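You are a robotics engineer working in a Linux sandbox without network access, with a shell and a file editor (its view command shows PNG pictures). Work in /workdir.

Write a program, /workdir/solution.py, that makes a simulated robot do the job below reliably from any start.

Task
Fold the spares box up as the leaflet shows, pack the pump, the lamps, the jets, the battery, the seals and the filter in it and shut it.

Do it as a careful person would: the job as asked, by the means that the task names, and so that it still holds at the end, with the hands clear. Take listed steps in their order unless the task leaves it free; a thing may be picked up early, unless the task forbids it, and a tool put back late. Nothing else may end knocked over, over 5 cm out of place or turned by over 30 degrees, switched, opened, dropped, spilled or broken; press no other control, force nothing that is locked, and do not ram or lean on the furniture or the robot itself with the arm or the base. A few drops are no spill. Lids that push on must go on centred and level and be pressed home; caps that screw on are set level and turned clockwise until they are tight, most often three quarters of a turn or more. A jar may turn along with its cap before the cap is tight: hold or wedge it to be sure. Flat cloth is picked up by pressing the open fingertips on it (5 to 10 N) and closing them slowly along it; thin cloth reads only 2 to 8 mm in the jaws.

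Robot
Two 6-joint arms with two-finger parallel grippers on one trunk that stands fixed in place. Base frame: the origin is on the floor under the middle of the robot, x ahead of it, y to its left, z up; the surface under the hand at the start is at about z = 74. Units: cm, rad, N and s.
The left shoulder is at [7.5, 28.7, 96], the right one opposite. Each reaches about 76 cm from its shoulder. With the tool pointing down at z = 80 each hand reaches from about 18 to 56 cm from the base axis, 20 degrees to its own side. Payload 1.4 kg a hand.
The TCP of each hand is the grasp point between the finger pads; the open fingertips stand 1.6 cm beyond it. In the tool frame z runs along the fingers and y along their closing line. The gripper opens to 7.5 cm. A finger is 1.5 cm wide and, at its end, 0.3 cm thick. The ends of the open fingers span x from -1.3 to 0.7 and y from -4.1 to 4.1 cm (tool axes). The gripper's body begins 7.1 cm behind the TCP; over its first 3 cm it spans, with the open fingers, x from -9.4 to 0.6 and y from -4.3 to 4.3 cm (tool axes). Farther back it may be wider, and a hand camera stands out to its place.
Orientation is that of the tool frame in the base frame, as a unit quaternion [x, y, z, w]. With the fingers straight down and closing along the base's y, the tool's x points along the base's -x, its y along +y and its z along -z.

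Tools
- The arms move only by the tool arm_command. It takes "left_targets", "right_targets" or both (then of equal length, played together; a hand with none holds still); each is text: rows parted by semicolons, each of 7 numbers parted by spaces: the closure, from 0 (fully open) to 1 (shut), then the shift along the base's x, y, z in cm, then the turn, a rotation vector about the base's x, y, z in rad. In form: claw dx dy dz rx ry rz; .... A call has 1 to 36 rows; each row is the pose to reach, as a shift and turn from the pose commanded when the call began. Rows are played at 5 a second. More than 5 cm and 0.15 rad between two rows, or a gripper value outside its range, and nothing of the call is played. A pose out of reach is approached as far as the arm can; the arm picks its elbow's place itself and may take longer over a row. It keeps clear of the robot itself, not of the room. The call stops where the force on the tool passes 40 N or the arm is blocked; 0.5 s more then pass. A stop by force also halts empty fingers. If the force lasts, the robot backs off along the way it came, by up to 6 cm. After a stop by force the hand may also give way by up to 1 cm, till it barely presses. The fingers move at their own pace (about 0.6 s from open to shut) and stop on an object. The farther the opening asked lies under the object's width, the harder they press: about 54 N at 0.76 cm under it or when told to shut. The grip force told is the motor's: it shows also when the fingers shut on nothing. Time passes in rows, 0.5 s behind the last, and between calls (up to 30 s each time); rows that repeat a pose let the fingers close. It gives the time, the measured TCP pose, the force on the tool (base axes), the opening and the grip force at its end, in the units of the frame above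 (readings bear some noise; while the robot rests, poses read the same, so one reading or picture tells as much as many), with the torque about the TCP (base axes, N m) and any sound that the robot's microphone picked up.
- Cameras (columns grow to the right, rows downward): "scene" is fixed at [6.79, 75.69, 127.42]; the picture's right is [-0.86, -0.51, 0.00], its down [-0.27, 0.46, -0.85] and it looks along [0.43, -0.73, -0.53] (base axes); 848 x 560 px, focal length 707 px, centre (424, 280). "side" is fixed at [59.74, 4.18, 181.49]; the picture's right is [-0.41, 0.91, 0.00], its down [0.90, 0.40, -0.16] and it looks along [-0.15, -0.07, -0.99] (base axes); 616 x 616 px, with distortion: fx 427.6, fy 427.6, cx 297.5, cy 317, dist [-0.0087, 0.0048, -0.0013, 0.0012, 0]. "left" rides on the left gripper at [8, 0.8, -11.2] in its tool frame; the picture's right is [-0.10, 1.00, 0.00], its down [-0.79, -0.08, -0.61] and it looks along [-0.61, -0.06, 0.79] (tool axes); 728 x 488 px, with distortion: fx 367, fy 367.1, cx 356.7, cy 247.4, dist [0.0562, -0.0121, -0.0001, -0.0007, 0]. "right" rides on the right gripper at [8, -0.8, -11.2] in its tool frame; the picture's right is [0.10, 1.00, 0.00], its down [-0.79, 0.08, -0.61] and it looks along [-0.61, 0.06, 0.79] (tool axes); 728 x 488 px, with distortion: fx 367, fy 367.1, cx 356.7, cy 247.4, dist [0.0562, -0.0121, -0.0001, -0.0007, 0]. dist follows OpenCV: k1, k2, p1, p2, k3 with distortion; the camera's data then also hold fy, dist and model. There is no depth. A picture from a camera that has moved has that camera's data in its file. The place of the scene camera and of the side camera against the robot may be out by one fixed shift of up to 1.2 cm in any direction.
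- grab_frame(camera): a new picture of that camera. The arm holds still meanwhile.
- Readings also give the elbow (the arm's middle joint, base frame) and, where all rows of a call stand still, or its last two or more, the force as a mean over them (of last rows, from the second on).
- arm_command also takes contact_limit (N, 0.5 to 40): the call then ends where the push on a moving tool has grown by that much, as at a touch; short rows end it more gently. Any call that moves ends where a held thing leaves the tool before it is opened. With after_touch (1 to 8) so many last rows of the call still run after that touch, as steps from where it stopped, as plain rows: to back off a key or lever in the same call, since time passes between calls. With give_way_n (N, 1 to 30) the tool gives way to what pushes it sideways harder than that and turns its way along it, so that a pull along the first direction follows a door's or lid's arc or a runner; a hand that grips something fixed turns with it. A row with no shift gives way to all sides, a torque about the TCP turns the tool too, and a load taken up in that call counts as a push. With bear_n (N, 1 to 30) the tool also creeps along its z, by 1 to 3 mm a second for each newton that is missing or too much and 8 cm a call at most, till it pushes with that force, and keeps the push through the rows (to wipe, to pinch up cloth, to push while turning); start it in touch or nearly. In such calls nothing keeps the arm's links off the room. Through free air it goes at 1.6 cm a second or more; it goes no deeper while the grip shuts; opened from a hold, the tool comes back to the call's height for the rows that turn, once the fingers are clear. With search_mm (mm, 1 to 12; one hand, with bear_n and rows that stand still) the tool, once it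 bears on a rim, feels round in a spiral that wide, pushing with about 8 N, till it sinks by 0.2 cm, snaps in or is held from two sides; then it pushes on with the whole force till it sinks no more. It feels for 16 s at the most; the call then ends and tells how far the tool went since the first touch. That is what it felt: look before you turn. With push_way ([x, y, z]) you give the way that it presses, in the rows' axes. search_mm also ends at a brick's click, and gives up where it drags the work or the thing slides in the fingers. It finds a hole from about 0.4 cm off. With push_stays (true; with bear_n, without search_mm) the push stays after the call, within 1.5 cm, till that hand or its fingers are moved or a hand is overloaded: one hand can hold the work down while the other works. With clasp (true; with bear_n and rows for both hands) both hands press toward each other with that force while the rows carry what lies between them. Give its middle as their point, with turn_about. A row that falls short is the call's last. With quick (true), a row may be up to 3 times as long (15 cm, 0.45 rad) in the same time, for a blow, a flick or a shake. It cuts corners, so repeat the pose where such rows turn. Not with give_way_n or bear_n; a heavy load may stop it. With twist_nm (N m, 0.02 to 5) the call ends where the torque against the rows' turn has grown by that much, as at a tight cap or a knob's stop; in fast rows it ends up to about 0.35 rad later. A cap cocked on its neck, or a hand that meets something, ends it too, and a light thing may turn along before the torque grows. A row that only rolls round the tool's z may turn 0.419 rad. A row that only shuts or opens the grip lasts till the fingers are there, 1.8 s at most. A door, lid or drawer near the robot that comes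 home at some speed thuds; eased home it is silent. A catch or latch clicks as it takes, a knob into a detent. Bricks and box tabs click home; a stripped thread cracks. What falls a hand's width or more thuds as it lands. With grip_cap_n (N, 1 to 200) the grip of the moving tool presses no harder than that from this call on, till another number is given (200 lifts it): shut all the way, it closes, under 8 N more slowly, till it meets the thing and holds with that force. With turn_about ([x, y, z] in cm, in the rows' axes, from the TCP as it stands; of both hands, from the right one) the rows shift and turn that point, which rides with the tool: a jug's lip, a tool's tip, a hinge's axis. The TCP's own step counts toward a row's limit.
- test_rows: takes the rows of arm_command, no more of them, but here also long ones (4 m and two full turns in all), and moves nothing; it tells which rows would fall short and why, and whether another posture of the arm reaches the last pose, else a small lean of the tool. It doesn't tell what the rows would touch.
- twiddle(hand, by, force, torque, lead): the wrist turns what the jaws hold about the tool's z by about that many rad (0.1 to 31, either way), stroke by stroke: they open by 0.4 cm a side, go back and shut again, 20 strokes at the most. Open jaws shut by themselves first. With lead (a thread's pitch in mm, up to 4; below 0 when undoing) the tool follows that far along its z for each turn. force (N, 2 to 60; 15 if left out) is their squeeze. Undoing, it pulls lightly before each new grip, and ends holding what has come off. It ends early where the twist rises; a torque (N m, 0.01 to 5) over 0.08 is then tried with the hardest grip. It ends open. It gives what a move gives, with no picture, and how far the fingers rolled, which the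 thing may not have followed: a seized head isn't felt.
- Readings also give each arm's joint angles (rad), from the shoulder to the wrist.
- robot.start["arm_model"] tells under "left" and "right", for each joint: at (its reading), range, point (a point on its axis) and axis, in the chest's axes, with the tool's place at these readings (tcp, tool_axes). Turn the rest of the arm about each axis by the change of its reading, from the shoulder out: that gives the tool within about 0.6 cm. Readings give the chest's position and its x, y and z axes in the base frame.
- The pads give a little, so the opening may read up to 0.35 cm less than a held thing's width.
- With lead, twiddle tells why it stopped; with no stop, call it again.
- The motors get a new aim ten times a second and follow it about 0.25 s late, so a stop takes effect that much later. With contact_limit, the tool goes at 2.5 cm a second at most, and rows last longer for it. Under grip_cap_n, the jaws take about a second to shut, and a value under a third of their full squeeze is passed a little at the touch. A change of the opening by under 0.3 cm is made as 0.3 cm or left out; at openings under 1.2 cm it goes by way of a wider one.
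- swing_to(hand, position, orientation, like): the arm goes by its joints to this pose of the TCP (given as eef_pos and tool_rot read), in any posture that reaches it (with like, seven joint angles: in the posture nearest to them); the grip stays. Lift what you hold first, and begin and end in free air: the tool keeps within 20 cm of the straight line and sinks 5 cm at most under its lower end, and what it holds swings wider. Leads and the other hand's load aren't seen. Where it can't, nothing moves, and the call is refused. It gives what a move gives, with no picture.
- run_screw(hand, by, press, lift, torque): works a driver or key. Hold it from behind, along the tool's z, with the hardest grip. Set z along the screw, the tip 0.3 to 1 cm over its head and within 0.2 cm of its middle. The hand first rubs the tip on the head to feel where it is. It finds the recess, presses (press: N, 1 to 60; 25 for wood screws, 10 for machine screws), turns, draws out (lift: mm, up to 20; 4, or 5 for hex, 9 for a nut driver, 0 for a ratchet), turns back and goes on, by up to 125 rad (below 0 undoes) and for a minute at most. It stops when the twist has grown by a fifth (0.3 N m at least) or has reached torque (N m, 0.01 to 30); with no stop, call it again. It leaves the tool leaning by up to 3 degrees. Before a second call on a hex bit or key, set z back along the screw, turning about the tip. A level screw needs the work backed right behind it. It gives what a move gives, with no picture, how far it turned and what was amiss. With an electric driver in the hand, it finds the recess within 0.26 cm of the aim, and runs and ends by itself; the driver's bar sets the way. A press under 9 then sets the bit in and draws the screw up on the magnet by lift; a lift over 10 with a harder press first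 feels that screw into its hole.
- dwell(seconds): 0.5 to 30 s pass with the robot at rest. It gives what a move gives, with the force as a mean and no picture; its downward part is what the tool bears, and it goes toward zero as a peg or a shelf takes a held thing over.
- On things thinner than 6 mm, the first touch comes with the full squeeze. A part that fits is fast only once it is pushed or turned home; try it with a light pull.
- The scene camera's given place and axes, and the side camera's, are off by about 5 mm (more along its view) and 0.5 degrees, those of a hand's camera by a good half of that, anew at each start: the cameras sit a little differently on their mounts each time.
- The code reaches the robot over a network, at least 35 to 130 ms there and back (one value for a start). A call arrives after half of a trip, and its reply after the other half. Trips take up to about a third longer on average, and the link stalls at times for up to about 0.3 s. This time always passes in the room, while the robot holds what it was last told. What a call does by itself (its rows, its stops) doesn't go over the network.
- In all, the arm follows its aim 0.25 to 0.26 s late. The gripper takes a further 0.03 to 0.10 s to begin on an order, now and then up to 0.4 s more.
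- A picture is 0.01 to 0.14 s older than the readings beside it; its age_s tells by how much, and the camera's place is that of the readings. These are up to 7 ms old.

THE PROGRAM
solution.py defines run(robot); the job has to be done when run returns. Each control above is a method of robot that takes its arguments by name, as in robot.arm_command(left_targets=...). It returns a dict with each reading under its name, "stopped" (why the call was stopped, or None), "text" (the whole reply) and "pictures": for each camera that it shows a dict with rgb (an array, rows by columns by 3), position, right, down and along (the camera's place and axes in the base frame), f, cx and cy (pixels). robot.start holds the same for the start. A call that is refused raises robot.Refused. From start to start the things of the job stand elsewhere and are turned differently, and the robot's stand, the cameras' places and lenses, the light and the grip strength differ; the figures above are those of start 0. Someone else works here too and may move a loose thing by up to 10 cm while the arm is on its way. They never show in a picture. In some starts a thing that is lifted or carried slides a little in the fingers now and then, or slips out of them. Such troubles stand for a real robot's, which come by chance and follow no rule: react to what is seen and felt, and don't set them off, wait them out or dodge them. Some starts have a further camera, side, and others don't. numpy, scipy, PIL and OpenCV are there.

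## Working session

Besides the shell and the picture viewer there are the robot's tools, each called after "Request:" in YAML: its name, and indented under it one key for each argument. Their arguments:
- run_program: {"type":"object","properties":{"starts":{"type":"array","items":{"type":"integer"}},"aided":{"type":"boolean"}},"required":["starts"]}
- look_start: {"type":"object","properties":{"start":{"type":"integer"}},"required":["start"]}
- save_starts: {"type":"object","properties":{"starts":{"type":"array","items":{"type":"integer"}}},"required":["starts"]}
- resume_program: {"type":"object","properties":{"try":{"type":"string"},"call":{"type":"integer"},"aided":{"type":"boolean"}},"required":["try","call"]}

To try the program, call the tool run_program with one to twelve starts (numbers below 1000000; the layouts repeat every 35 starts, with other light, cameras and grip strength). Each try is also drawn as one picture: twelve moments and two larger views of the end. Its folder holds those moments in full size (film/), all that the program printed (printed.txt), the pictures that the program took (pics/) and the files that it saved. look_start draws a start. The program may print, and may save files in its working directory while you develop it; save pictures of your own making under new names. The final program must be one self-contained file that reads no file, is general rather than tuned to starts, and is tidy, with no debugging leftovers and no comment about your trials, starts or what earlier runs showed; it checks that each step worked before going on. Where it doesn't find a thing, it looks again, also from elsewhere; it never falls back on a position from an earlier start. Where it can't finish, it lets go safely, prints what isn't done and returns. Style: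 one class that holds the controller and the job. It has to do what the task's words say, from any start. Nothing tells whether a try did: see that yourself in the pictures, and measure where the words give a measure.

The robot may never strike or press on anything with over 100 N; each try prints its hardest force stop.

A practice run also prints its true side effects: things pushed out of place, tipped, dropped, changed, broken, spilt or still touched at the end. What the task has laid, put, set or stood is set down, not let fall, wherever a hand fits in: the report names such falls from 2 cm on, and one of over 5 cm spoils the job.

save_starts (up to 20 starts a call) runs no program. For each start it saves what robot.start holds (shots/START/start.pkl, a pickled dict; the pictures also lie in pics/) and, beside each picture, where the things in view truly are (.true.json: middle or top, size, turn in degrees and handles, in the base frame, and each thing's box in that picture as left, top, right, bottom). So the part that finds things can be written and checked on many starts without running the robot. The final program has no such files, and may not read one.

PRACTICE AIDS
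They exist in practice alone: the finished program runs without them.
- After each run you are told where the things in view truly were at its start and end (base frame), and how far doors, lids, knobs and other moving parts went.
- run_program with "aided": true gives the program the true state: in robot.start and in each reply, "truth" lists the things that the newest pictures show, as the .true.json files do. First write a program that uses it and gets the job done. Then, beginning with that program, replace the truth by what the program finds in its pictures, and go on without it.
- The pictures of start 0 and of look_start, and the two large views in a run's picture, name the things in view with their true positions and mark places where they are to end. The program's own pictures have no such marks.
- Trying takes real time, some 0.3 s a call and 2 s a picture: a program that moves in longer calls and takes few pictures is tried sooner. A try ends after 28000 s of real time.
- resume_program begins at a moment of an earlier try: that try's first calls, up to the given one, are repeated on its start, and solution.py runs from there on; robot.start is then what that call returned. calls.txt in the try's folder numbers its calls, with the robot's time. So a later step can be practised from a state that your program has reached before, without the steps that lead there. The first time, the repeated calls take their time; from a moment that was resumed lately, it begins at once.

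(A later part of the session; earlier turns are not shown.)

```bash
cd /workdir; sed -n 330,607p src/e_fold.py
```

```text
        if self.pinch("right", grip):
            self.move("right", *[(swing @ grip, (0, 0, -2)) for swing in swings[1:]], step=2)
            self.rest(SETTING)
            self.move("right", *[swing @ grip for swing in swings[-2::-1]], step=2)
            self.folds["front"] = SET * (top - 10)
        self.release("right", grip)
        self.look("right")

    def rolling(self, front, bend, width, force):
        """The pose and push of the right hand while its inner fingertip bears on the inner wall's outer face."""
        frame = panel_frames(self.box, {**self.folds, "front": front, "top": bend, "inner": bend})["inner"]
        turn = self.box[:3, :3] @ rot("x", np.interp(front + 2 * bend, (30, 90), (40, 22))) @ DOWN
        inward = np.array([0, width / 2 + 0.15, 0])
        push = force * spin(np.radians(np.interp(front + 2 * bend, (20, 70), (-35, 0))) * self.box[:3, 0]) @ frame[:3, 2]
        return pose(apply(frame, (FRONT_GRIP, -17.85, -0.15)), turn, TIP + inward), np.r_[push, np.cross(turn @ inward, push)]

    def astride(self, width, y, z, roll, force=0):
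        """The closure, pose and push of the right hand across the front wall, its inner fingertip at y and z."""
        return 1 - width / OPENING, (self.box @ pose((FRONT_GRIP, y, z), rot("x", roll) @ DOWN, TIP + (0, width / 2, 0)), (0, 0, -force))

    def front_entry(self):
        """Where the right hand starts toward the front wall, its closure, and its way up with the wall."""
        front, bend = self.folds["front"], (self.folds["top"] + self.folds["inner"]) / 2
        if bend > 38:
            # The strip is curled already: the outer finger lifts the wall itself.
            stages = [self.astride(6.5, -3.7 - 4.2 * np.cos(angle), 4.7 + max(0.5, 4.2 * np.sin(angle)), 45)[1]
                      for angle in np.radians(np.linspace(min(front, 80), 91, 6))]
            return shifted(stages[0][0], -2.5 * self.box[:3, 1]), 1 - 6.5 / OPENING, [*stages, *self.astride(5.3, -3.7, 6.7, 30)]
        touch = self.rolling(front, bend, 0.1, 0)[0]
        outside = shifted(touch, -2 * panel_frames(self.box, self.folds)["inner"][:3, 2])
        if front + 2 * bend < 90:
            hinge = self.hinge("front", FRONT_GRIP)
            edge = self.edge("inner", hinge, FRONT_GRIP)
            touch = pose(apply(hinge, (edge[0] - 0.3, 0, max(0.5, edge[2] - 2.0))), touch[:3, :3], TIP)
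            outside = shifted(touch, -2 * self.box[:3, 1])
        high, bent = max(front, 72), max(bend, 24)
        path = [touch] + [self.rolling(front + share * (high - front), bend + share * (bent - bend), 0.1, 2.5) for share in np.linspace(0, 1, 7)[1:]]
        for share in np.linspace(0, 1, 5)[1:]:
            path += [1 - 6.5 * share / OPENING, self.rolling(high + (87 - high) * share, bent + 6 * share, 6.5 * share, 3)]
        return outside, 0.98, path + [self.rolling(86, max(angle, bent + 6), 6.5, 4) for angle in (40, 48, 56)]

    def roll_front(self):
        """Lift the front wall, and roll its top and the inner wall down over the ears."""
        outside, closure, path = self.prepare("right", "front", self.front_entry, lambda: self.hold_flat(-3, 5, 18))
        self.travel("right", self.above("right", outside, 3), closure, outside)
        self.move("right", *path, step=0.8, grip_cap_n=200)
        stages = ((5.3, -3.7, 4.8, 15, 9), (5.0, -3.8, 3.8, 8, 11), (4.5, -4.1, 2.8, 3, 11), (4.0, -4.5, 1.8, 0, 9), (3.9, -4.6, 1.0, 0, 5))
        for stage in (*stages, stages[-1][:4]):
            self.move("right", *self.astride(*stage), step=1.5)
        self.folds.update(front=88, top=85, inner=85)

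    def lock_front(self):
        """Squeeze the inner wall against the front wall while the left hand presses its tabs down; tells whether they click."""
        def squeezing(width):
            return list(self.astride(width, max(width, 0.9) - 8.3, 1.0, 0))

        def pressing(y, z):
            return self.box @ pose((-8.5, y, z), rot("y", -27) @ rot("z", -90) @ DOWN, TIP + (0, 0.25, 0.1))

        clicks = self.clicks
        for width in (3, 2.2, 1.6, 0.85):
            self.move("right", *squeezing(width), step=1.5, grip_cap_n=200)
        self.move("left", self.aim("left"), self.above("left", self.aim("left"), 8), pressing(3, 8.5), pressing(-7.65, 7.5))
        self.settle("left", pressing(-7.65, 7.0))
        self.move("left", pressing(-7.65, 5.5), step=1.2)
        for width in (0.85, 0.5, 1.25, 0.8, 1.25, 0.3, 1.25, 0.8):
            self.move_both({"left": [(pressing(-7.65, 5.6), (0, 0, -15))], "right": squeezing(width)}, step=1.2)
            self.rest(1)
            if self.clicks >= clicks + 2:
                break
        there = squeezing(0.9)[1][0]
        self.move_both({"left": [(pressing(-7.65, 5.5), (0, 0, -18))], "right": [0, *[there] * 8]})
        self.move("left", pressing(-7.65, 5.7), pressing(-7.65, 8), pressing(5, 9))
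        self.move("right", self.above("right", there, 10))
        return self.clicks >= clicks + 2

    def fold_front(self):
        self.working = ("front",)
        for attempt in range(7):
            if self.folds["front"] + self.folds["top"] / 2 < 10:
                self.tilt(36 + 4 * min(attempt, 2))
                continue
            self.roll_front()
            clicked = self.lock_front()
            self.look("right")
            if self.folds["front"] > 80 and (clicked or attempt > 2):
                self.working, self.locked = (), [name for name in CREASES if _lineage(name)[-1] != "back" and name[0] != "back ear"]
                self.folds.update(dict.fromkeys(self.locked, 90.0))
                return
        raise Unfinished("the inner wall's tabs don't catch")

    # ---------------------------------------------------------------- the lid

    def lift_lid(self):
        """Pinch the lid's flap, fold it, and lift the lid by it so far that the back wall stays off the table."""
        def lifting(grip, back, flap, force=0):
            hinge = self.hinge("flap", 0, back=back, lid=0)
            return self.gripping(hinge, grip, flap, 0.5), force * hinge[:3, 2]

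        def plan():
            grips = [across(flip, lean) for lean in LEANS[:4] for flip in (1, -1)]
            counts = [next((k for k, stage in enumerate(stages) if not self.reaches("left", lifting(grip, *stage)[0])), len(stages))
                      for grip in grips]
            if max(counts) < 6:
                raise Unfinished("the left hand can't lift the lid")
            grip = grips[np.argmax(counts)]
            return lifting(grip, self.folds["back"], 90)[0], grip, stages[1:max(counts)]

        stages = [(0, 106, 0), (0, 100, 0), (10, 92, 0.5), (20, 85, 1), (30, 77, 1.2), (40, 70, 1.3), (50, 65, 1.4), (60, 62, 1.5), (70, 62, 1.5)]
        _, grip, stages = self.prepare("left", "lid", plan, self.grip_wall)
        at = partial(self.straddle, self.hinge("flap", 0, back=0, lid=0) @ pose((0.3, 0, 0)), grip)
        edge = self.edge("flap", self.hinge("flap", 0), 0)
        wide = edge[0] + 1.1
        self.land("left", at(0, wide, 14, -4), wide, 2 + edge[2] + self.hinge("flap", 0)[2, 3] - TABLE)
        path = [entry for width in np.linspace(wide, 0.3, 7)[1:] for entry in (1 - width / OPENING, at(0, width, 14, -4))]
        self.move("left", *path, 1, at(0, 0.3, 8), step=1, grip_cap_n=30)
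        self.rest(0.6)
        if 0.08 < self.width("left") < 0.7:
            self.move("left", at(16, 0.3, 6), step=1.5)
            self.rest(SETTING)
            self.move("left", *[lifting(grip, *stage) for stage in stages], step=2.5)
            self.rest(3)
            self.move("left", *[lifting(grip, *stage) for stage in stages[-2:3:-1]], lifting(grip, 28, 62)[0], step=2.5)
            self.folds.update(back=23, lid=0, flap=59)
            self.working = ("back",)
        there = self.aim("left")
        self.move("left", 0.5, there, there, there @ pose((0, 0, -6)), step=2.5)
        self.look("left")

    def fold_flap(self):
        """Give the lid's flap a fold that leaves it springy: it holds the lid by pressing on the inner wall."""
        for _ in range(8):
            self.working = ("flap",)
            if self.folds["flap"] < 28:
                self.pry("left", "flap", 0, "lid")
            else:
                self.lift_lid()
                if "back" in self.working and self.folds["back"] + self.folds["lid"] > 13:
                    return
        raise Unfinished("the lid's flap doesn't stay up")

    def nudging(self, back, lid, reach, width, normal=0.0, along=0.0, centre=None, slack=0.0):
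        """The closure, pose and push of the left hand on the lid's outside, its upper fingertip reach from the hinge."""
        frame, total = panel_frames(self.box, {**self.folds, "back": back, "lid": lid})["lid"], back + lid
        place = apply(frame, (0, 28.85, 0)) - (15.4 - reach) * self.box[:3, :3] @ rot("x", max(57, total))[:, 1]
        place -= 7.6 * np.radians(slack) * frame[:3, 2]
        corner = (0, -width / 2 - np.interp(total, (120, 135), (0.3, 0.15)), 0.1)
        target = pose(place, self.box[:3, :3] @ rot("x", -min(45, 180 - total + slack)) @ DOWN, TIP + corner)
        force = normal * frame[:3, 2] + along * frame[:3, 1]
        arm = (place if centre is None else apply(frame, (0, 13.46 + centre, 0))) - apply(target, TIP)
        return 1 - width / OPENING, (target, np.r_[force, np.cross(arm, force)])

    def push_back_up(self, hold):
        """Get the left hand behind the lid and push until the back wall stands.

        A lid that is bent already is pushed next to its hinge: bent farther, it would set its wings down on the ears."""
        def plan():
            touch = self.nudging(self.folds["back"], self.folds["lid"], 2.2 if bent else 12.8, 0.2)[1][0]
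            outside = shifted(touch, self.box[:3, :3] @ (0, 4.5, 0.5 if bent else -0.5))
            return shifted(outside, (0, 0, 3)), outside, touch

        bent = self.folds["lid"] > 30
        _, outside, touch = self.prepare("left", "lid", plan, hold)
        stages = [(32, 5, 12.8, 0.2, 1.5), (45, 8, 12.8, 2, 1.5), (60, 8, 12.8, 4, 1.6), (75, 8, 11.5, 6, 1.8, -1), (88, 8, 9, 7.3, 2, -1)]
        if bent:
            stages = [(65, 0, 2.0, 0.2, 2), (78, 0, 1.9, 0.2, 3), (90, 0, 1.9, 0.2, 4, -1), (90, 0, 5.5, 3.8, 4, -1, 1.7), (90, 0, 9, 7.3, 4, -1, 1.7)]
        stages = [(back, max(lid, self.folds["lid"]), *rest) for back, lid, *rest in stages if back > min(self.folds["back"] + 3, 80)]
        self.move("left", 0.97, self.above("left", outside, 5), outside, grip_cap_n=200)
        self.move("left", touch, step=1.5)
        self.move("left", *[entry for stage in stages for entry in self.nudging(*stage)], step=1.5 if bent else 2.5)

    def raise_back(self):
        self.working = ("back",)
        for _ in range(3):
            self.push_back_up(self.grip_wall)
            lid = self.folds["lid"]
            self.move("left", *self.nudging(90, max(lid, 11), 9, 7.3, 2.5))
            self.rest(SETTING)
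            closure, (last, _) = self.nudging(48, lid, 12.8, 0.2)
            away = shifted(last, self.box[:3, :3] @ (0, 3.5, -0.5))
            self.move("left", *self.nudging(75, lid, 11.5, 5), *self.nudging(60, lid, 12.8, 2), closure, last, away,
                      self.above("left", away, 9), step=2.5)
            self.folds["back"] = 50
            self.park("left")
            self.travel("right", self.overlook("right", 16), 0)
            self.look("right")
            if self.folds["back"] > 30:
                self.working = ()
                return
        raise Unfinished("the back wall doesn't stay up")

    def tucking(self, back, lid, flap, normal=0.0, off=0.0):
        """The pose and push of the right hand's shut fingers on the flap's outside, near its free edge."""
        frame = panel_frames(self.box, {**self.folds, "back": back, "lid": lid, "flap": flap})["flap"]
        corner = (0, np.interp(back + lid + flap, (215, 240), (-0.2, 0.4)), 0.1)
        target = pose(apply(frame, (0, 32.26, -off)), self.box[:3, :3] @ rot("x", 42) @ DOWN, TIP + corner)
        return target, normal * frame[:3, 2] + 0.6 * np.sign(normal) * frame[:3, 1]

    def look_at_lid(self, **expected):
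        """Measure these creases with the right hand's camera while the back wall is upright."""
        self.working = tuple(expected)
        self.folds.update(expected, back=90)
        self.look("right", held=("back",))

    def lower_lid(self):
        """Bring the lid down with the left hand until the flap hangs over the front wall; tells whether it got there."""
        self.push_back_up(self.hold_wall)
        stages = [(lid, 9, 7.3, normal) for lid, normal in ((20, 2.5), (32, 2.7), (45, 3)) if lid > self.folds["lid"]]
        self.move("left", *[entry for stage in stages for entry in self.nudging(90, *stage)],
                  *self.nudging(90, max(52, self.folds["lid"] + 3), 9, 7.3, 10, -3, 2.2), step=1.3)
        self.move("right", self.aim("right"), shifted(self.aim("right"), self.box[:3, :3] @ (0, -5, 2)), step=2)
        self.move("left", *self.nudging(90, 64, 9, 7.3, 12, -3, 2), step=1)
        for lid, normal in ((65, 3.5), (60, 2.5)):
            self.move("left", *self.nudging(90, lid, 9, 7.3, normal, 0, 1.5, 3), step=1)
            self.look_at_lid(lid=62)
            if self.folds["lid"] < 70:
                break
        return 52 < self.folds["lid"]

    def tuck_flap(self):
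        """Press the lid down with the left hand while the right guides the flap in behind the inner wall; tells whether it is in."""
        def aside(target, *shift):
            return shifted(target, self.box[:3, :3] @ shift)

        angles = [self.folds[name] for name in ("back", "lid", "flap")]
        near = self.tucking(*angles, off=2)[0]
        self.move("right", aside(near, 0, -3, 0), near, step=2)
        self.settle("right", near)
        self.move("right", self.tucking(*angles)[0], step=1)
        for lid, flap, normal in ((65, 76, 3), (66, 96, 3), (68, 118, 3.5), (73, 118, 5), (77, 114, 7), (80, 108, 8)):
            push = 0.086 * (flap - 59)
            self.move_both({"left": self.nudging(90, lid, 9, 7.3, normal, 0.3 * push, 1.5, 3),
                            "right": [self.tucking(90, lid, flap, push)]}, step=1)
        off = aside(self.aim("right"), 0, -1.2, 0.6)
        self.move_both({"left": self.nudging(90, 82, 9, 7.3, 10, 0, 4), "right": [off, aside(off, 0, -4, 2)]}, step=1)
        self.look_at_lid(lid=84, flap=90)
        return self.folds["flap"] > 79

    def press_lid(self):
        """Press the lid home near its front edge; tells whether it went down to the walls."""
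        spot = self.box @ pose((0, -5, 5.1), rot("x", 42) @ DOWN, TIP + (0, -0.3, 0.1))
        self.folds.update(back=88, lid=90, flap=85)
        self.travel("right", shifted(spot, (0, 0, 4)), 0.97)
        self.move("right", spot, (spot, (0, 0, -8)), step=1.2)
        self.rest(SETTING)
        home = apply(self.real("right"), TIP)[2] < TABLE + 6.2
        self.move("right", spot, shifted(spot, self.box[:3, :3] @ (0, -5, 6)), step=2)
        return home

    def leave_lid(self):
        """Take the hands off the lid, and tell how far it stays turned over: 180 degrees is shut."""
        self.park("right")
        there = self.aim("left")
        if there[2, 3] < TABLE + 20:
            self.move("left", there, shifted(there, (0, 0, 4)), self.above("left", shifted(there, 5 * self.box[:3, 1]), 16), step=2)
        self.rest(3)
        self.working = ("back",)
        self.look("left")
        return self.folds["back"] + self.folds["lid"]

    def shut_lid(self):
        """Only a flap that is in keeps the lid down; one that is outside is not pressed, since it would lose its fold."""
        for _ in range(4):
            if self.folds["flap"] < 40:
                raise Unfinished("the lid's flap has lost its fold")
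            if self.lower_lid() and self.tuck_flap():
                self.move("left", *self.nudging(90, 90, 9, 7.3, 8, 0, 8), step=1)
            elif self.leave_lid() < 160:
                self.working = ("back", "flap")
                self.look("left")
                continue
            home = self.press_lid()
            if self.leave_lid() > 170 and self.folds["back"] > 78:
                if not home:
                    print("The lid is down, but something under it keeps it from going quite home.")
                return
            self.folds["flap"] = 59
        raise Unfinished("the lid doesn't stay shut")
```

```bash
cd /workdir; cat src/z_dev.py; cat tools/log.sh; tools/log.sh 110.30 9 200 | head -150
```

```text
# ======================================================================= development only
import pickle, base64, zlib, time, traceback, sys
np.set_printoptions(precision=2, suppress=True, linewidth=200)
_dbg = open("dbg.txt", "w")
def say(*a):
    print(*[round(float(x), 2) if isinstance(x, (float, np.floating)) else x for x in a], file=_dbg, flush=True)

KEYS = {"right side": ("side", 1), "left side": ("side", -1), "right front ear": ("front ear", 1), "left front ear": ("front ear", -1),
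        "right back ear": ("back ear", 1), "left back ear": ("back ear", -1), "front wall": "front", "wall top": "top", "inner wall": "inner",
        "back wall": "back", "lid": "lid", "lid flap": "flap", "right lid wing": ("wing", 1), "left lid wing": ("wing", -1)}
def short(k):
    return k if isinstance(k, str) else {"side": "S", "front ear": "F", "back ear": "B", "wing": "W"}[k[0]] + "+-"[k[1] < 0]

class Spy:
    def __init__(s, robot, n=0):
        s._r, s.n, s.start, s.Refused, s.grabs, s.t = robot, n, robot.start, robot.Refused, 0, 0
        s.truth = {t["name"]: t for t in robot.start.get("truth", [])}
        s.fresh = set(s.truth)
    def __getattr__(s, name):
        f = getattr(s._r, name)
        def call(**kw):
            s.n += 1
            try:
                r = f(**kw)
            except s.Refused as e:
                say("REFUSED", name, e); raise
            s.t = r.get("t", s.t)
            if name == "grab_frame":
                s.grabs += 1
                s.truth.update({t["name"]: t for t in r.get("truth", [])})
                s.fresh |= {t["name"] for t in r.get("truth", [])}
            else:
                s.fresh = set()
            for l in r["text"].split("\n"):
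                if any(w in l for w in ("sound", "click", "hear", "thud", "short", "out of reach")): say("   !", s.n, l[:200])
            if r.get("stopped") and "contact_limit" not in kw: say("   ! stopped", s.n, s.where(), r["stopped"][:75].replace("the force on the tool passed its limit", "force").replace("stopped in ", ""), *[np.array(r[h + "_joint angles"])[JOINTS] for h in HANDS if h in r["stopped"][:40]])
            return r
        return call
    def where(s):
        f, names = sys._getframe(), []
        while f:
            if f.f_code.co_name not in ("call", "where", "play", "move", "move_both", "logged"): names.append(f.f_code.co_name)
            f = f.f_back
        return "<".join(names[:3])

def traced(name):
    def logged(s, *a, **k):
        say(f" {s.robot.n} t={s.robot.t:.0f} {name}", *[short(x) for x in a if isinstance(x, (str, tuple)) and isinstance(x[0], str)])
        return getattr(SparesBoxJob, name)(s, *a, **k)
    return logged

class Dev(SparesBoxJob):
    SKIP = ("robot", "shots")
    def __init__(s, robot, state=None):
        s.done = 0
        if state is None:
            super().__init__(Spy(robot))
        else:
            d = pickle.loads(zlib.decompress(base64.b64decode(state)))
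            s.robot = Spy(robot, d.pop("_n")); s.working = (); s.locked = (); s.__dict__.update(d)
            if s.done > 6:
                s.locked = [name for name in CREASES if _lineage(name)[-1] != "back" and name[0] != "back ear"]
                s.folds.update(dict.fromkeys(s.locked, 90.0))
        s.shots = []
    def state(s):
        d = {k: v for k, v in s.__dict__.items() if k not in s.SKIP}
        d["reading"] = {k: v for k, v in s.reading.items() if k not in ("pictures", "truth")}
        d["_n"] = s.robot.n
        return pickle.dumps(d)
    def ck(s, name):
        open(f"ck_{name}.pkl", "wb").write(s.state())
    def true_box(s):
        b = s.robot.truth["spares box"]
        f = pose((*b["centre"][:2], TABLE), rot("z", b["yaw"]))
        return f if s.mirror > 0 else s.mirrored(f) @ pose(rotation=rot("z", 180))
    def true_folds(s, fresh=True):
        d = {KEYS[k[11:]]: t["now"] for k, t in s.robot.truth.items() if "now" in t and (k in s.robot.fresh or not fresh)}
        return {k if isinstance(k, str) else (k[0], k[1] * s.mirror): v for k, v in d.items()}
    def angles(s):
        return " ".join(f"{short(k)}={v:.0f}" for k, v in s.true_folds().items() if abs(v) > 0.5)
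    def tell(s, hand, tag="", point=TIP):
        if tag.endswith("!"): s.pic(hand)
        back = inverse(s.box); at = apply(back @ s.real(hand), point)
        v = lambda a, d=1: ",".join(f"{x:.{d}f}" for x in a)
        say(f"    {s.robot.n}", tag, hand[0], v(at), "lag", v(apply(back @ s.aim(hand), point) - at),
            "F", v(back[:3, :3] @ (np.array(s.reading[s.limb(hand) + "_contact_force"]) * (1, s.mirror, 1)), 0), "w", s.width(hand), "|", s.angles())
    verbose = ()
    def play(s, rows, **options):
        r = super().play(rows, **options)
        f, names = sys._getframe(), []
        while f:
            if f.f_code.co_name not in ("play", "move", "move_both", "logged"): names.append((f.f_code.co_name, f.f_lineno))
            f = f.f_back
        if names[0][0] in s.verbose:
            s.pic(s.eye or list(rows)[0])
            for hand in rows: s.tell(hand, "%s:%d" % names[0])
        return r
    eye = None
    def pic(s, camera):
        return s.robot.grab_frame(camera=s.limb(camera))
    def track(s, views, held=()):
        s.fit = super().track(views, held)
        if s.fit["share"] < 0.5: say("    weak fit", s.fit["share"], s.fit["hits"])
        return s.fit
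    def look(s, hand, held=()):
        unsure = s.working
        shot = {"n": s.robot.n, "grab": s.robot.grabs, "call": ("look", hand, *unsure), "held": held, "state": s.state()}
        s.shots.append(shot); c = time.process_time()
        views = super().look(hand, held)
        line = f"  {shot['n']} look {hand[0]} ({s.box[0,3]:.1f},{s.box[1,3]:.1f},{heading(s.box):.0f}) sh {s.fit['first share']:.2f},{s.fit['share']:.2f}/{s.fit['hits']}"
        tip = apply(s.real(hand), TIP); d = tip - apply(inverse(s.drift[hand]), tip)
        line += f" dr {d[0]:.1f},{d[1]:.1f},{d[2]:.1f}"
        true = s.true_folds(); shot["true"] = true
        if "spares box" in s.robot.fresh:
            e = gap(s.box, s.true_box()); shot["true box"] = s.true_box()
            line += f" err {e[0]:.1f},{e[1]:.1f},{np.degrees(e[5]):.1f}"
        names = [k for k in CREASES if k in unsure or abs(true.get(k, s.folds[k]) - s.folds[k]) > 4 or (k in ("top", "inner") and "front" in unsure) or (k == "lid" and "back" in unsure)]
        say(line, *[f"{short(k)}={s.folds[k]:.0f}" + (f"({true[k]:.0f})" if k in true else "") for k in names], f"cpu {time.process_time() - c:.1f}" * (time.process_time() - c > 4))
        return views
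    def carton_error(s, name):
        c, t = s.cartons[name], s.robot.truth.get(name)
        text = f"{name}({c['pose'][0,3]:.1f},{c['pose'][1,3]:.1f}) m{c['misfit']:.2f}" + " edge" * (c["size"] != CARTONS[name][0])
        if t and name in s.robot.fresh:
            text += f" e({c['pose'][0,3] - t['centre'][0]:.1f},{c['pose'][1,3] - s.mirror * t['centre'][1]:.1f},{wrap(heading(c['pose']) - s.mirror * t['yaw'], 180):.0f})"
        return text
    def note_cartons(s, views, names=CARTONS):
        s.shots.append({"n": s.robot.n, "grab": s.robot.grabs - len(views), "call": ("note", [v["camera"] for v in views], list(names)), "state": s.state()})
        seen = super().note_cartons(views, names)
        say(f"  {s.robot.n} see", *[s.carton_error(n) if n in seen else n + "?" for n in names])
        return seen
    def calibrate(s, sightings):
        r = super().calibrate(sightings)
        say("  calib", len(sightings), "res", np.linalg.norm(r, axis=1).round(1), "lens", *[s.lens_error[h][:3, 3] for h in HANDS])
        return r
    def find_table(s, views):
        r = super().find_table(views); say("  table", np.array(r), "mirror", s.mirror, "box", s.box[:2, 3], heading(s.box)); return r
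    def close_in(s, name, into_box):
        p = super().close_in(name, into_box)
        say(f"  plan {name} {p['hand']} lean {np.degrees(np.arccos(min(1, -p['grip'][2, 2]))):.0f} span {p['span']:.1f} open {p['opening']:.1f} goal", p["goal"][:2, 3], "in" * s.in_box(p["goal"]))
        return p
    def steps(s):
        for k, (title, step) in enumerate(super().steps()):
            if k >= s.done:
                if k >= s.last: return
                s.done = k; s.ck(k); say(f"== {k} {title} call {s.robot.n} t {s.robot.t:.0f}")
                yield title, step
    last = 99
    def withdraw(s):
        if sys.exc_info()[1]: say("  ! withdraw:", sys.exc_info()[1])
        super().withdraw()
    def exp(s):
        for title, step in s.steps():
            s.attempt(step)
        s.done += 1; s.ck(s.done); say(f"== {s.done} end call {s.robot.n} t {s.robot.t:.0f}")
        if s.last == 99: s.withdraw()
for _n in ("pry", "bend", "tilt", "roll_front", "slide", "carry", "lift_lid", "push_back_up", "lower_lid", "search"):
    setattr(Dev, _n, traced(_n))
#!/bin/bash
# log.sh [NNN[.start]] [from-step] [width]
R=$(ls -d runs/*|tail -1)
if [ -n "$1" ]; then N=$(printf %03d $((10#${1%%.*}))); S='*'; [[ $1 == *.* ]] && S=${1##*.}; R=$(ls -d runs/${N}_start$S|head -1); fi
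echo $R; grep -v "^ *[~^]*$" $R/dbg.txt | grep -v "^ *File\|^Traceback" | sed -E 's/ +/ /g' | sed -n "${2:+/^== $2 /,\$}p" | cut -c1-${3:-170}
runs/110_start30
== 9 the right wing call 350 t 656
 350 t=656 pry left W+ far wing
 352 look l (38.4,-0.1,-5) sh 0.94,0.89/287 dr 0.4,-0.2,0.3 err -0.5,0.2,-0.3 W+=2(1) B+=97(86) B-=80(89) 
 364 look l (38.4,-0.1,-5) sh 0.96,0.89/287 dr 0.4,-0.1,0.3 err -0.5,0.1,-0.4 W+=21(19) B+=95(86) B-=81(89) 
 366 t=688 pry left W+ far wing
 377 look l (38.5,-0.1,-6) sh 0.89,0.87/297 dr 0.4,-0.1,0.2 err -0.5,0.1,-0.9 W+=37(35) B+=93(86) B-=82(89) 
 379 t=712 pry left W+ far wing
 391 look l (38.5,0.0,-6) sh 0.93,0.88/298 dr 0.4,-0.3,0.3 err -0.6,0.1,-0.4 W+=67(66) B+=92(86) B-=82(89) 
 393 t=736 bend left W+
 399 look l (40.8,-0.3,-6) sh 0.51,0.80/277 dr -0.0,0.1,-0.3 err -0.5,0.0,-0.5 W+=89(91) B+=91(86) B-=83(89) 
== 10 the left wing call 401 t 758
 401 t=758 pry left W- near wing
 402 look l (40.8,-0.2,-6) sh 0.87,0.87/276 dr 0.6,-0.1,-0.1 err -0.5,0.1,-0.5 W-=1(1) B-=83(89) 
 413 look l (40.8,-0.4,-6) sh 0.81,0.80/288 dr 0.7,-0.2,-0.2 err -0.5,0.0,-0.4 W-=7(8) B-=83(89) 
 415 t=787 pry left W- near wing
 425 look l (41.0,-0.5,-7) sh 0.81,0.79/287 dr 0.7,-0.2,-0.1 err -0.5,-0.0,-0.7 W-=23(26) B-=83(89) 
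 427 t=810 pry left W- near wing
 436 look l (41.0,-0.5,-7) sh 0.81,0.81/263 dr 0.7,-0.2,-0.2 err -0.5,0.0,-0.9 W-=43(43) B-=83(89) 
 438 t=831 pry left W- near wing
 449 look l (42.7,-0.9,-5) sh 0.68,0.74/238 dr 0.4,-0.2,-0.1 err -0.6,0.0,-0.7 W-=59(65) B-=83(89) 
 451 t=855 bend left W-
 451 t=855 carry
 453 look r (42.8,-1.0,-5) sh 0.96,0.89/295 dr 0.3,-0.6,-0.2 err -0.5,-0.1,-0.9 W-=80 
 459 look r (42.9,-0.1,20) sh 0.97,0.85/241 dr 0.4,-0.6,-0.2 err -0.6,0.1,-0.5 W-=64 
 463 look l (42.9,-0.2,20) sh 0.93,0.83/241 dr 0.6,-0.0,-0.0 err -0.6,-0.0,-0.4 W-=64(65) B-=85(89) 
 471 look l (43.4,-0.2,20) sh 0.89,0.83/246 dr 0.6,0.0,-0.2 err -0.5,-0.1,-0.2 W-=86(88) 
 473 t=903 bend left W-
 479 look l (43.5,-0.5,20) sh 0.92,0.83/245 dr 0.5,0.0,-0.2 err -0.6,-0.1,-0.4 W-=88(89) 
== 11 the lid's flap call 481 t 924
 481 t=924 pry left flap lid
 481 t=924 carry
 483 look r (43.5,-0.3,20) sh 0.98,0.85/237 dr 0.4,-0.5,-0.1 err -0.6,0.1,-0.4 flap=1 
 489 look r (39.0,-0.4,-4) sh 0.97,0.88/266 dr 0.2,-0.6,-0.1 err -0.5,-0.2,-0.3 flap=1 
 493 look l (39.0,-0.3,-4) sh 0.91,0.86/219 dr 0.7,-0.6,0.3 err -0.5,-0.1,-0.3 flap=3(0) 
 506 look l (39.3,0.1,-4) sh 0.83,0.79/194 dr 0.8,-0.5,0.2 err -0.5,0.1,-0.8 flap=14(12) W+=84(77) 
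 508 t=969 pry left flap lid
 517 look l (39.4,0.5,-4) sh 0.83,0.80/166 dr 0.8,-0.4,0.3 err -0.5,0.1,-0.5 flap=29(30) 
 519 t=990 lift_lid
 521 look r (39.4,0.3,-4) sh 0.98,0.87/224 dr 0.2,-0.6,-0.1 err -0.5,-0.1,-0.5 flap=32 
 527 look l (39.3,0.4,-4) sh 0.90,0.85/139 dr 0.7,-0.4,0.1 err -0.6,0.0,-0.6 flap=30(30) 
 536 look l (39.3,0.4,-3) sh 0.81,0.89/156 dr 0.8,-0.3,0.1 err -0.6,-0.0,-1.4 flap=43(43) 
 539 t=1019 lift_lid
 551 look l (39.3,0.4,-3) sh 0.96,0.84/158 dr 0.2,-0.2,0.1 err -0.5,-0.0,-0.9 back=22 lid=1 
== 12 the back wall call 553 t 1051
 553 t=1051 push_back_up
 554 look l (39.2,0.3,-2) sh 0.68,0.69/174 dr 0.5,-0.2,0.5 err -0.6,-0.1,-0.2 back=21 lid=2 
 565 look r (39.3,0.2,-3) sh 0.91,0.84/239 dr 0.4,-0.5,0.0 err -0.5,-0.2,-1.0 back=43 lid=-3 
== 13 packing the pump call 567 t 1082
 570 see pump(42.4,43.1) m0.26 e(-0.8,0.5,1)
 plan pump left lean 0 span 3.6 open 6.6 goal [34.63 4.88] in
 575 look l (39.3,0.0,-3) sh 0.66,0.71/173 dr 0.4,-0.2,0.3 err -0.5,-0.4,-1.1 
 584 see pump(35.3,4.7) m0.06 e(-0.3,-0.3,-1)
== 14 packing the lamps call 584 t 1114
 586 see lamps(36.0,43.3) m0.09 e(-0.4,0.5,-1)
 plan lamps left lean 0 span 4.0 open 7.0 goal [41.12 3.74] in
 591 look l (39.3,0.1,-3) sh 0.70,0.74/184 dr 0.0,-0.2,0.3 err -0.5,-0.3,-1.2 B+=90(86) 
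 602 see lamps(41.7,4.5) m0.15 e(-0.5,-0.0,-0)
== 15 packing the jets call 602 t 1144
 605 see jets(43.1,50.6) m0.09 e(-0.8,0.7,-1)
 plan jets left lean 0 span 2.6 open 5.6 goal [42.1 50.5] 
 616 see jets(42.4,50.8) m0.08 e(-0.8,0.8,-1)
 619 see jets(42.4,50.7) m0.08 e(-0.8,0.7,-1)
 plan jets left lean 0 span 2.6 open 5.6 goal [42.1 50.5] 
 630 see jets(42.2,50.7) m0.09 e(-0.8,0.8,-1)
 632 see jets(42.3,50.6) m0.09 e(-0.7,0.7,-0)
 plan jets left lean 20 span 5.2 open 7.5 goal [45.53 2.05] in
 636 look l (39.3,0.1,-3) sh 0.53,0.65/158 dr 0.2,-0.4,0.2 err -0.5,-0.3,-1.2 
 646 see jets(46.2,2.3) m0.23 e(-0.2,-0.1,0)
== 16 packing the battery call 646 t 1212
 649 see battery(43.9,-44.4) m0.08 e(-0.2,-0.6,-0)
 plan battery right lean 0 span 2.2 open 5.2 goal [33.99 -1.57] in
 653 look r (39.3,0.1,-3) sh 0.71,0.74/160 dr 0.5,-0.4,-0.3 err -0.5,-0.3,-1.2 flap=63(58) 
 663 see battery(34.3,-1.4) m0.10 e(-0.3,0.0,-0)
== 17 packing the seals call 663 t 1240
 665 see seals(27.5,-45.8) m0.10 e(-0.3,-0.5,-1)
 plan seals right lean 0 span 3.4 open 6.4 goal [39.61 -3.17] in
 671 look r (39.3,0.2,-3) sh 0.84,0.80/217 dr 0.4,-0.6,-0.1 err -0.5,-0.2,-1.2 flap=64(58) 
 680 see seals(39.8,-3.2) m0.21 e(-0.4,-0.1,2)
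== 18 packing the filter call 680 t 1267
 682 see filter(62.5,-27.6) m0.04 e(0.1,-0.3,1)
 plan filter right lean 20 span 4.6 open 7.5 goal [ 48.1 -33.5] 
 694 see filter(48.6,-33.6) m0.04 e(0.1,-0.4,-1)
 696 see filter(48.3,-33.6) m0.03 e(-0.2,-0.4,-0)
 plan filter right lean 0 span 2.4 open 5.4 goal [44.9 -3.28] in
 700 look r (39.3,0.1,-3) sh 0.70,0.72/177 dr 0.4,-0.1,0.0 err -0.5,-0.3,-1.2 flap=64(58) 
 711 see filter(45.2,-3.2) m0.08 e(-0.3,0.6,-1)
== 19 seeing that all is packed call 711 t 1315
 712 look r (39.3,0.2,-3) sh 0.76,0.75/166 dr 0.1,-0.7,0.1 err -0.5,-0.2,-1.2 
 714 see pump(35.1,5.2) m0.24 e(-0.5,0.2,-0) lamps(41.8,4.8) m0.07 e(-0.4,0.3,-1) jets(45.8,2.8) m0.35 e(-0.6,0.4,1) battery(33.9,-1.2) m0.29 e(-0.7,0.2,0) seals(39.6,-3.0) m0.21 e(-0.6,0.1,1) filter(
== 20 shutting the lid call 714 t 1319
 714 t=1319 lower_lid
 714 t=1319 push_back_up
 715 look r (39.3,0.2,-3) sh 0.91,0.80/209 dr 0.1,-0.7,0.3 err -0.5,-0.2,-1.2 
 721 look l (39.3,0.1,-3) sh 0.68,0.68/205 dr 0.4,-0.2,0.8 err -0.5,-0.3,-0.2 flap=63(58) 
 730 look r (39.0,-1.5,-5) sh 0.88,0.80/148 dr -0.0,-0.7,0.4 err -0.5,-0.1,-0.7 lid=40(40) B+=86(97) 
 735 look l (38.9,-2.2,-5) sh 0.69,0.78/221 dr -0.2,-0.2,0.3 err -0.6,-0.4,-0.9 back=53(54) lid=23(22) B-=83(89) 
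 737 look l (38.9,-2.1,-5) sh 0.69,0.78/220 dr -0.2,-0.3,0.1 err -0.6,-0.3,-0.9 back=51(54) lid=26(22) flap=56(58) B-=82(89) 
 739 t=1357 lower_lid
 739 t=1357 push_back_up
 741 look r (38.9,-2.1,-5) sh 0.93,0.88/220 dr 0.1,-0.7,0.3 err -0.6,-0.3,-1.0 back=43 lid=23 flap=56(58) 
 747 look l (38.9,-2.2,-5) sh 0.65,0.73/193 dr 0.4,-0.3,0.5 err -0.6,-0.4,-1.0 back=45 lid=20 flap=62(58) 
 756 look r (38.5,-3.7,-6) sh 0.88,0.81/170 dr 0.1,-0.7,0.4 err -0.5,-0.2,-1.0 lid=41(40) B+=84(97) 
 761 look l (38.5,-4.1,-6) sh 0.68,0.79/250 dr -0.2,-0.3,0.1 err -0.6,-0.4,-0.1 back=51(52) lid=24(22) B-=80(89) 
 763 look l (38.5,-4.2,-6) sh 0.66,0.77/250 dr -0.2,-0.2,0.2 err -0.6,-0.5,-0.1 back=53(52) lid=21(22) flap=59(58) B-=80(89) 
 765 t=1402 lower_lid
 765 t=1402 push_back_up
 765 t=1402 carry
 767 look r (38.5,-4.0,-6) sh 0.97,0.85/216 dr 0.2,-0.7,-0.0 err -0.6,-0.3,-0.1 back=46 lid=19 flap=61 B-=79(89) 
 773 look r (39.2,-0.6,-5) sh 0.79,0.83/205 dr 0.3,-0.8,-0.1 err -0.5,-0.2,-1.0 back=43 lid=22 flap=58(58) 
 776 look r (39.2,-0.7,-5) sh 0.91,0.86/225 dr 0.2,-0.7,0.2 err -0.5,-0.3,-0.9 back=42 lid=23 flap=55(58) 
 782 look l (39.2,-0.8,-5) sh 0.61,0.72/198 dr 0.3,-0.3,0.5 err -0.5,-0.4,-0.9 back=44 lid=20 flap=59(58) 
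 791 look r (39.0,-2.4,-6) sh 0.92,0.85/180 dr 0.2,-0.6,0.3 err -0.5,-0.2,-0.3 lid=41(40) B+=84(96) 
 796 look l (38.9,-2.9,-6) sh 0.66,0.77/244 dr -0.2,-0.3,0.1 err -0.5,-0.4,-0.2 back=50(52) lid=24(22) B+=82(87) B-=75(89) 
 798 look l (38.9,-2.9,-6) sh 0.65,0.78/250 dr -0.2,-0.2,0.3 err -0.5,-0.4,-0.2 back=53(52) lid=20(22) flap=59(58) B+=81(87) B-=75(89) 
 800 t=1459 lower_lid
 800 t=1459 push_back_up
 802 look r (38.9,-2.8,-6) sh 0.86,0.84/238 dr 0.1,-0.7,0.4 err -0.5,-0.3,-0.2 back=45 lid=20 flap=58(58) 
 808 look l (38.9,-2.8,-6) sh 0.67,0.75/215 dr 0.4,-0.3,0.4 err -0.5,-0.3,-0.4 back=45 lid=21 flap=60(58) 
 817 look r (38.6,-4.8,-8) sh 0.94,0.87/174 dr 0.1,-0.6,0.4 err -0.6,-0.2,-1.0 lid=41(40) 
 822 look l (38.6,-5.1,-8) sh 0.66,0.80/261 dr -0.2,-0.2,0.2 err -0.5,-0.4,-0.7 back=52(52) lid=21(22) W+=72(77) B+=79(86) B-=71(89) 
 824 look l (38.6,-5.1,-8) sh 0.65,0.80/264 dr -0.2,-0.2,0.2 err -0.5,-0.4,-0.7 back=52(52) lid=21(22) flap=58(58) B+=77(86) B-=71(89) 
 ! withdraw: the lid doesn't stay shut
 828 look r (38.6,-5.2,-8) sh 0.85,0.85/244 dr 0.3,-0.4,-0.1 err -0.5,-0.5,-0.9 back=43 lid=23 flap=56 
 830 t=1518 lower_lid
 830 t=1518 push_back_up
 830 t=1518 carry
 831 look r (38.6,-5.0,-8) sh 0.97,0.87/212 dr -0.1,-0.5,-0.1 err -0.5,-0.3,-0.9 back=44 lid=23 flap=57 B-=70(89) 
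 837 look r (39.4,-0.7,-6) sh 0.78,0.82/220 dr 0.3,-0.8,-0.0 err -0.5,-0.2,-0.7 top=90(86) back=43 lid=21 flap=58(58) 
 840 look r (39.4,-0.8,-6) sh 0.89,0.87/242 dr 0.2,-0.7,0.3 err -0.5,-0.3,-0.7 top=90(86) back=43 lid=22 flap=56(58) 
 846 look l (39.4,-0.8,-6) sh 0.63,0.72/207 dr 0.3,-0.3,0.4 err -0.5,-0.3,-0.7 top=90(86) back=48 lid=15 flap=69(58) 
 855 look r (39.2,-1.9,-7) sh 0.83,0.82/179 dr 0.2,-0.6,0.3 err -0.5,-0.2,-0.7 top=90(86) lid=41(40) 
 860 look l (39.2,-2.5,-7) sh 0.72,0.78/243 dr -0.3,-0.1,0.4 err -0.4,-0.5,0.0 back=56(53) lid=17(22) B-=69(89) 
 862 look l (39.1,-2.5,-7) sh 0.71,0.80/250 dr -0.2,-0.2,0.3 err -0.5,-0.5,0.0 back=54(53) lid=21(22) flap=59(58) B-=69(89) 
 864 t=1572 lower_lid
 864 t=1572 push_back_up
 866 look r (39.1,-2.2,-7) sh 0.79,0.81/223 dr 0.2,-0.8,0.4 err -0.5,-0.2,-0.1 top=90(86) back=48 lid=15 flap=59(58) 
 872 look l (39.1,-2.4,-7) sh 0.76,0.82/215 dr 0.4,-0.4,0.4 err -0.5,-0.4,-0.1 top=90(86) back=45 lid=21 flap=59(58) 
 881 look r (38.8,-3.5,-8) sh 0.86,0.83/171 dr 0.1,-0.6,0.3 err -0.5,-0.2,-0.9 top=90(86) lid=41(40) B+=84(95) 
 886 look l (38.5,-4.8,-8) sh 0.64,0.78/263 dr -0.2,-0.2,0.1 err -0.5,-0.5,-0.2 back=49(50) lid=22(21) B-=69(89) 
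 888 look l (38.5,-4.8,-8) sh 0.63,0.78/263 dr -0.2,-0.3,0.1 err -0.5,-0.5,-0.3 back=49(50) lid=23(21) flap=57(58) B-=69(89) 
 890 t=1618 lower_lid
 890 t=1618 push_back_up
 890 t=1618 carry
 892 look r (38.4,-4.7,-8) sh 0.98,0.90/218 dr 0.1,-0.7,-0.1 err -0.6,-0.4,-0.4 top=90(86) back=44 lid=23 flap=57 B-=69(89) 
 899 look r (39.2,-0.3,-5) sh 0.78,0.82/206 dr 0.3,-0.8,-0.1 err -0.5,-0.2,-0.1 top=90(85) inner=90(94) back=44 lid=18 flap=59(58) 
 902 look r (39.2,-0.4,-5) sh 0.91,0.87/226 dr 0.2,-0.7,0.3 err -0.5,-0.3,-0.1 top=90(85) inner=90(94) back=43 lid=19 flap=57(58) 
 908 look l (39.2,-0.4,-5) sh 0.63,0.75/197 dr 0.4,-0.3,0.5 err -0.5,-0.3,-0.1 top=90(85) back=45 lid=17 flap=64(58) 
 917 look r (38.8,-1.7,-6) sh 0.80,0.83/171 dr 0.2,-0.6,0.3 err -0.5,-0.2,-0.2 top=90(85) lid=41(40) 
 922 look l (38.6,-2.6,-7) sh 0.70,0.80/250 dr -0.3,-0.2,0.2 err -0.5,-0.4,-0.7 back=52(52) lid=21(22) B-=69(89) 
```

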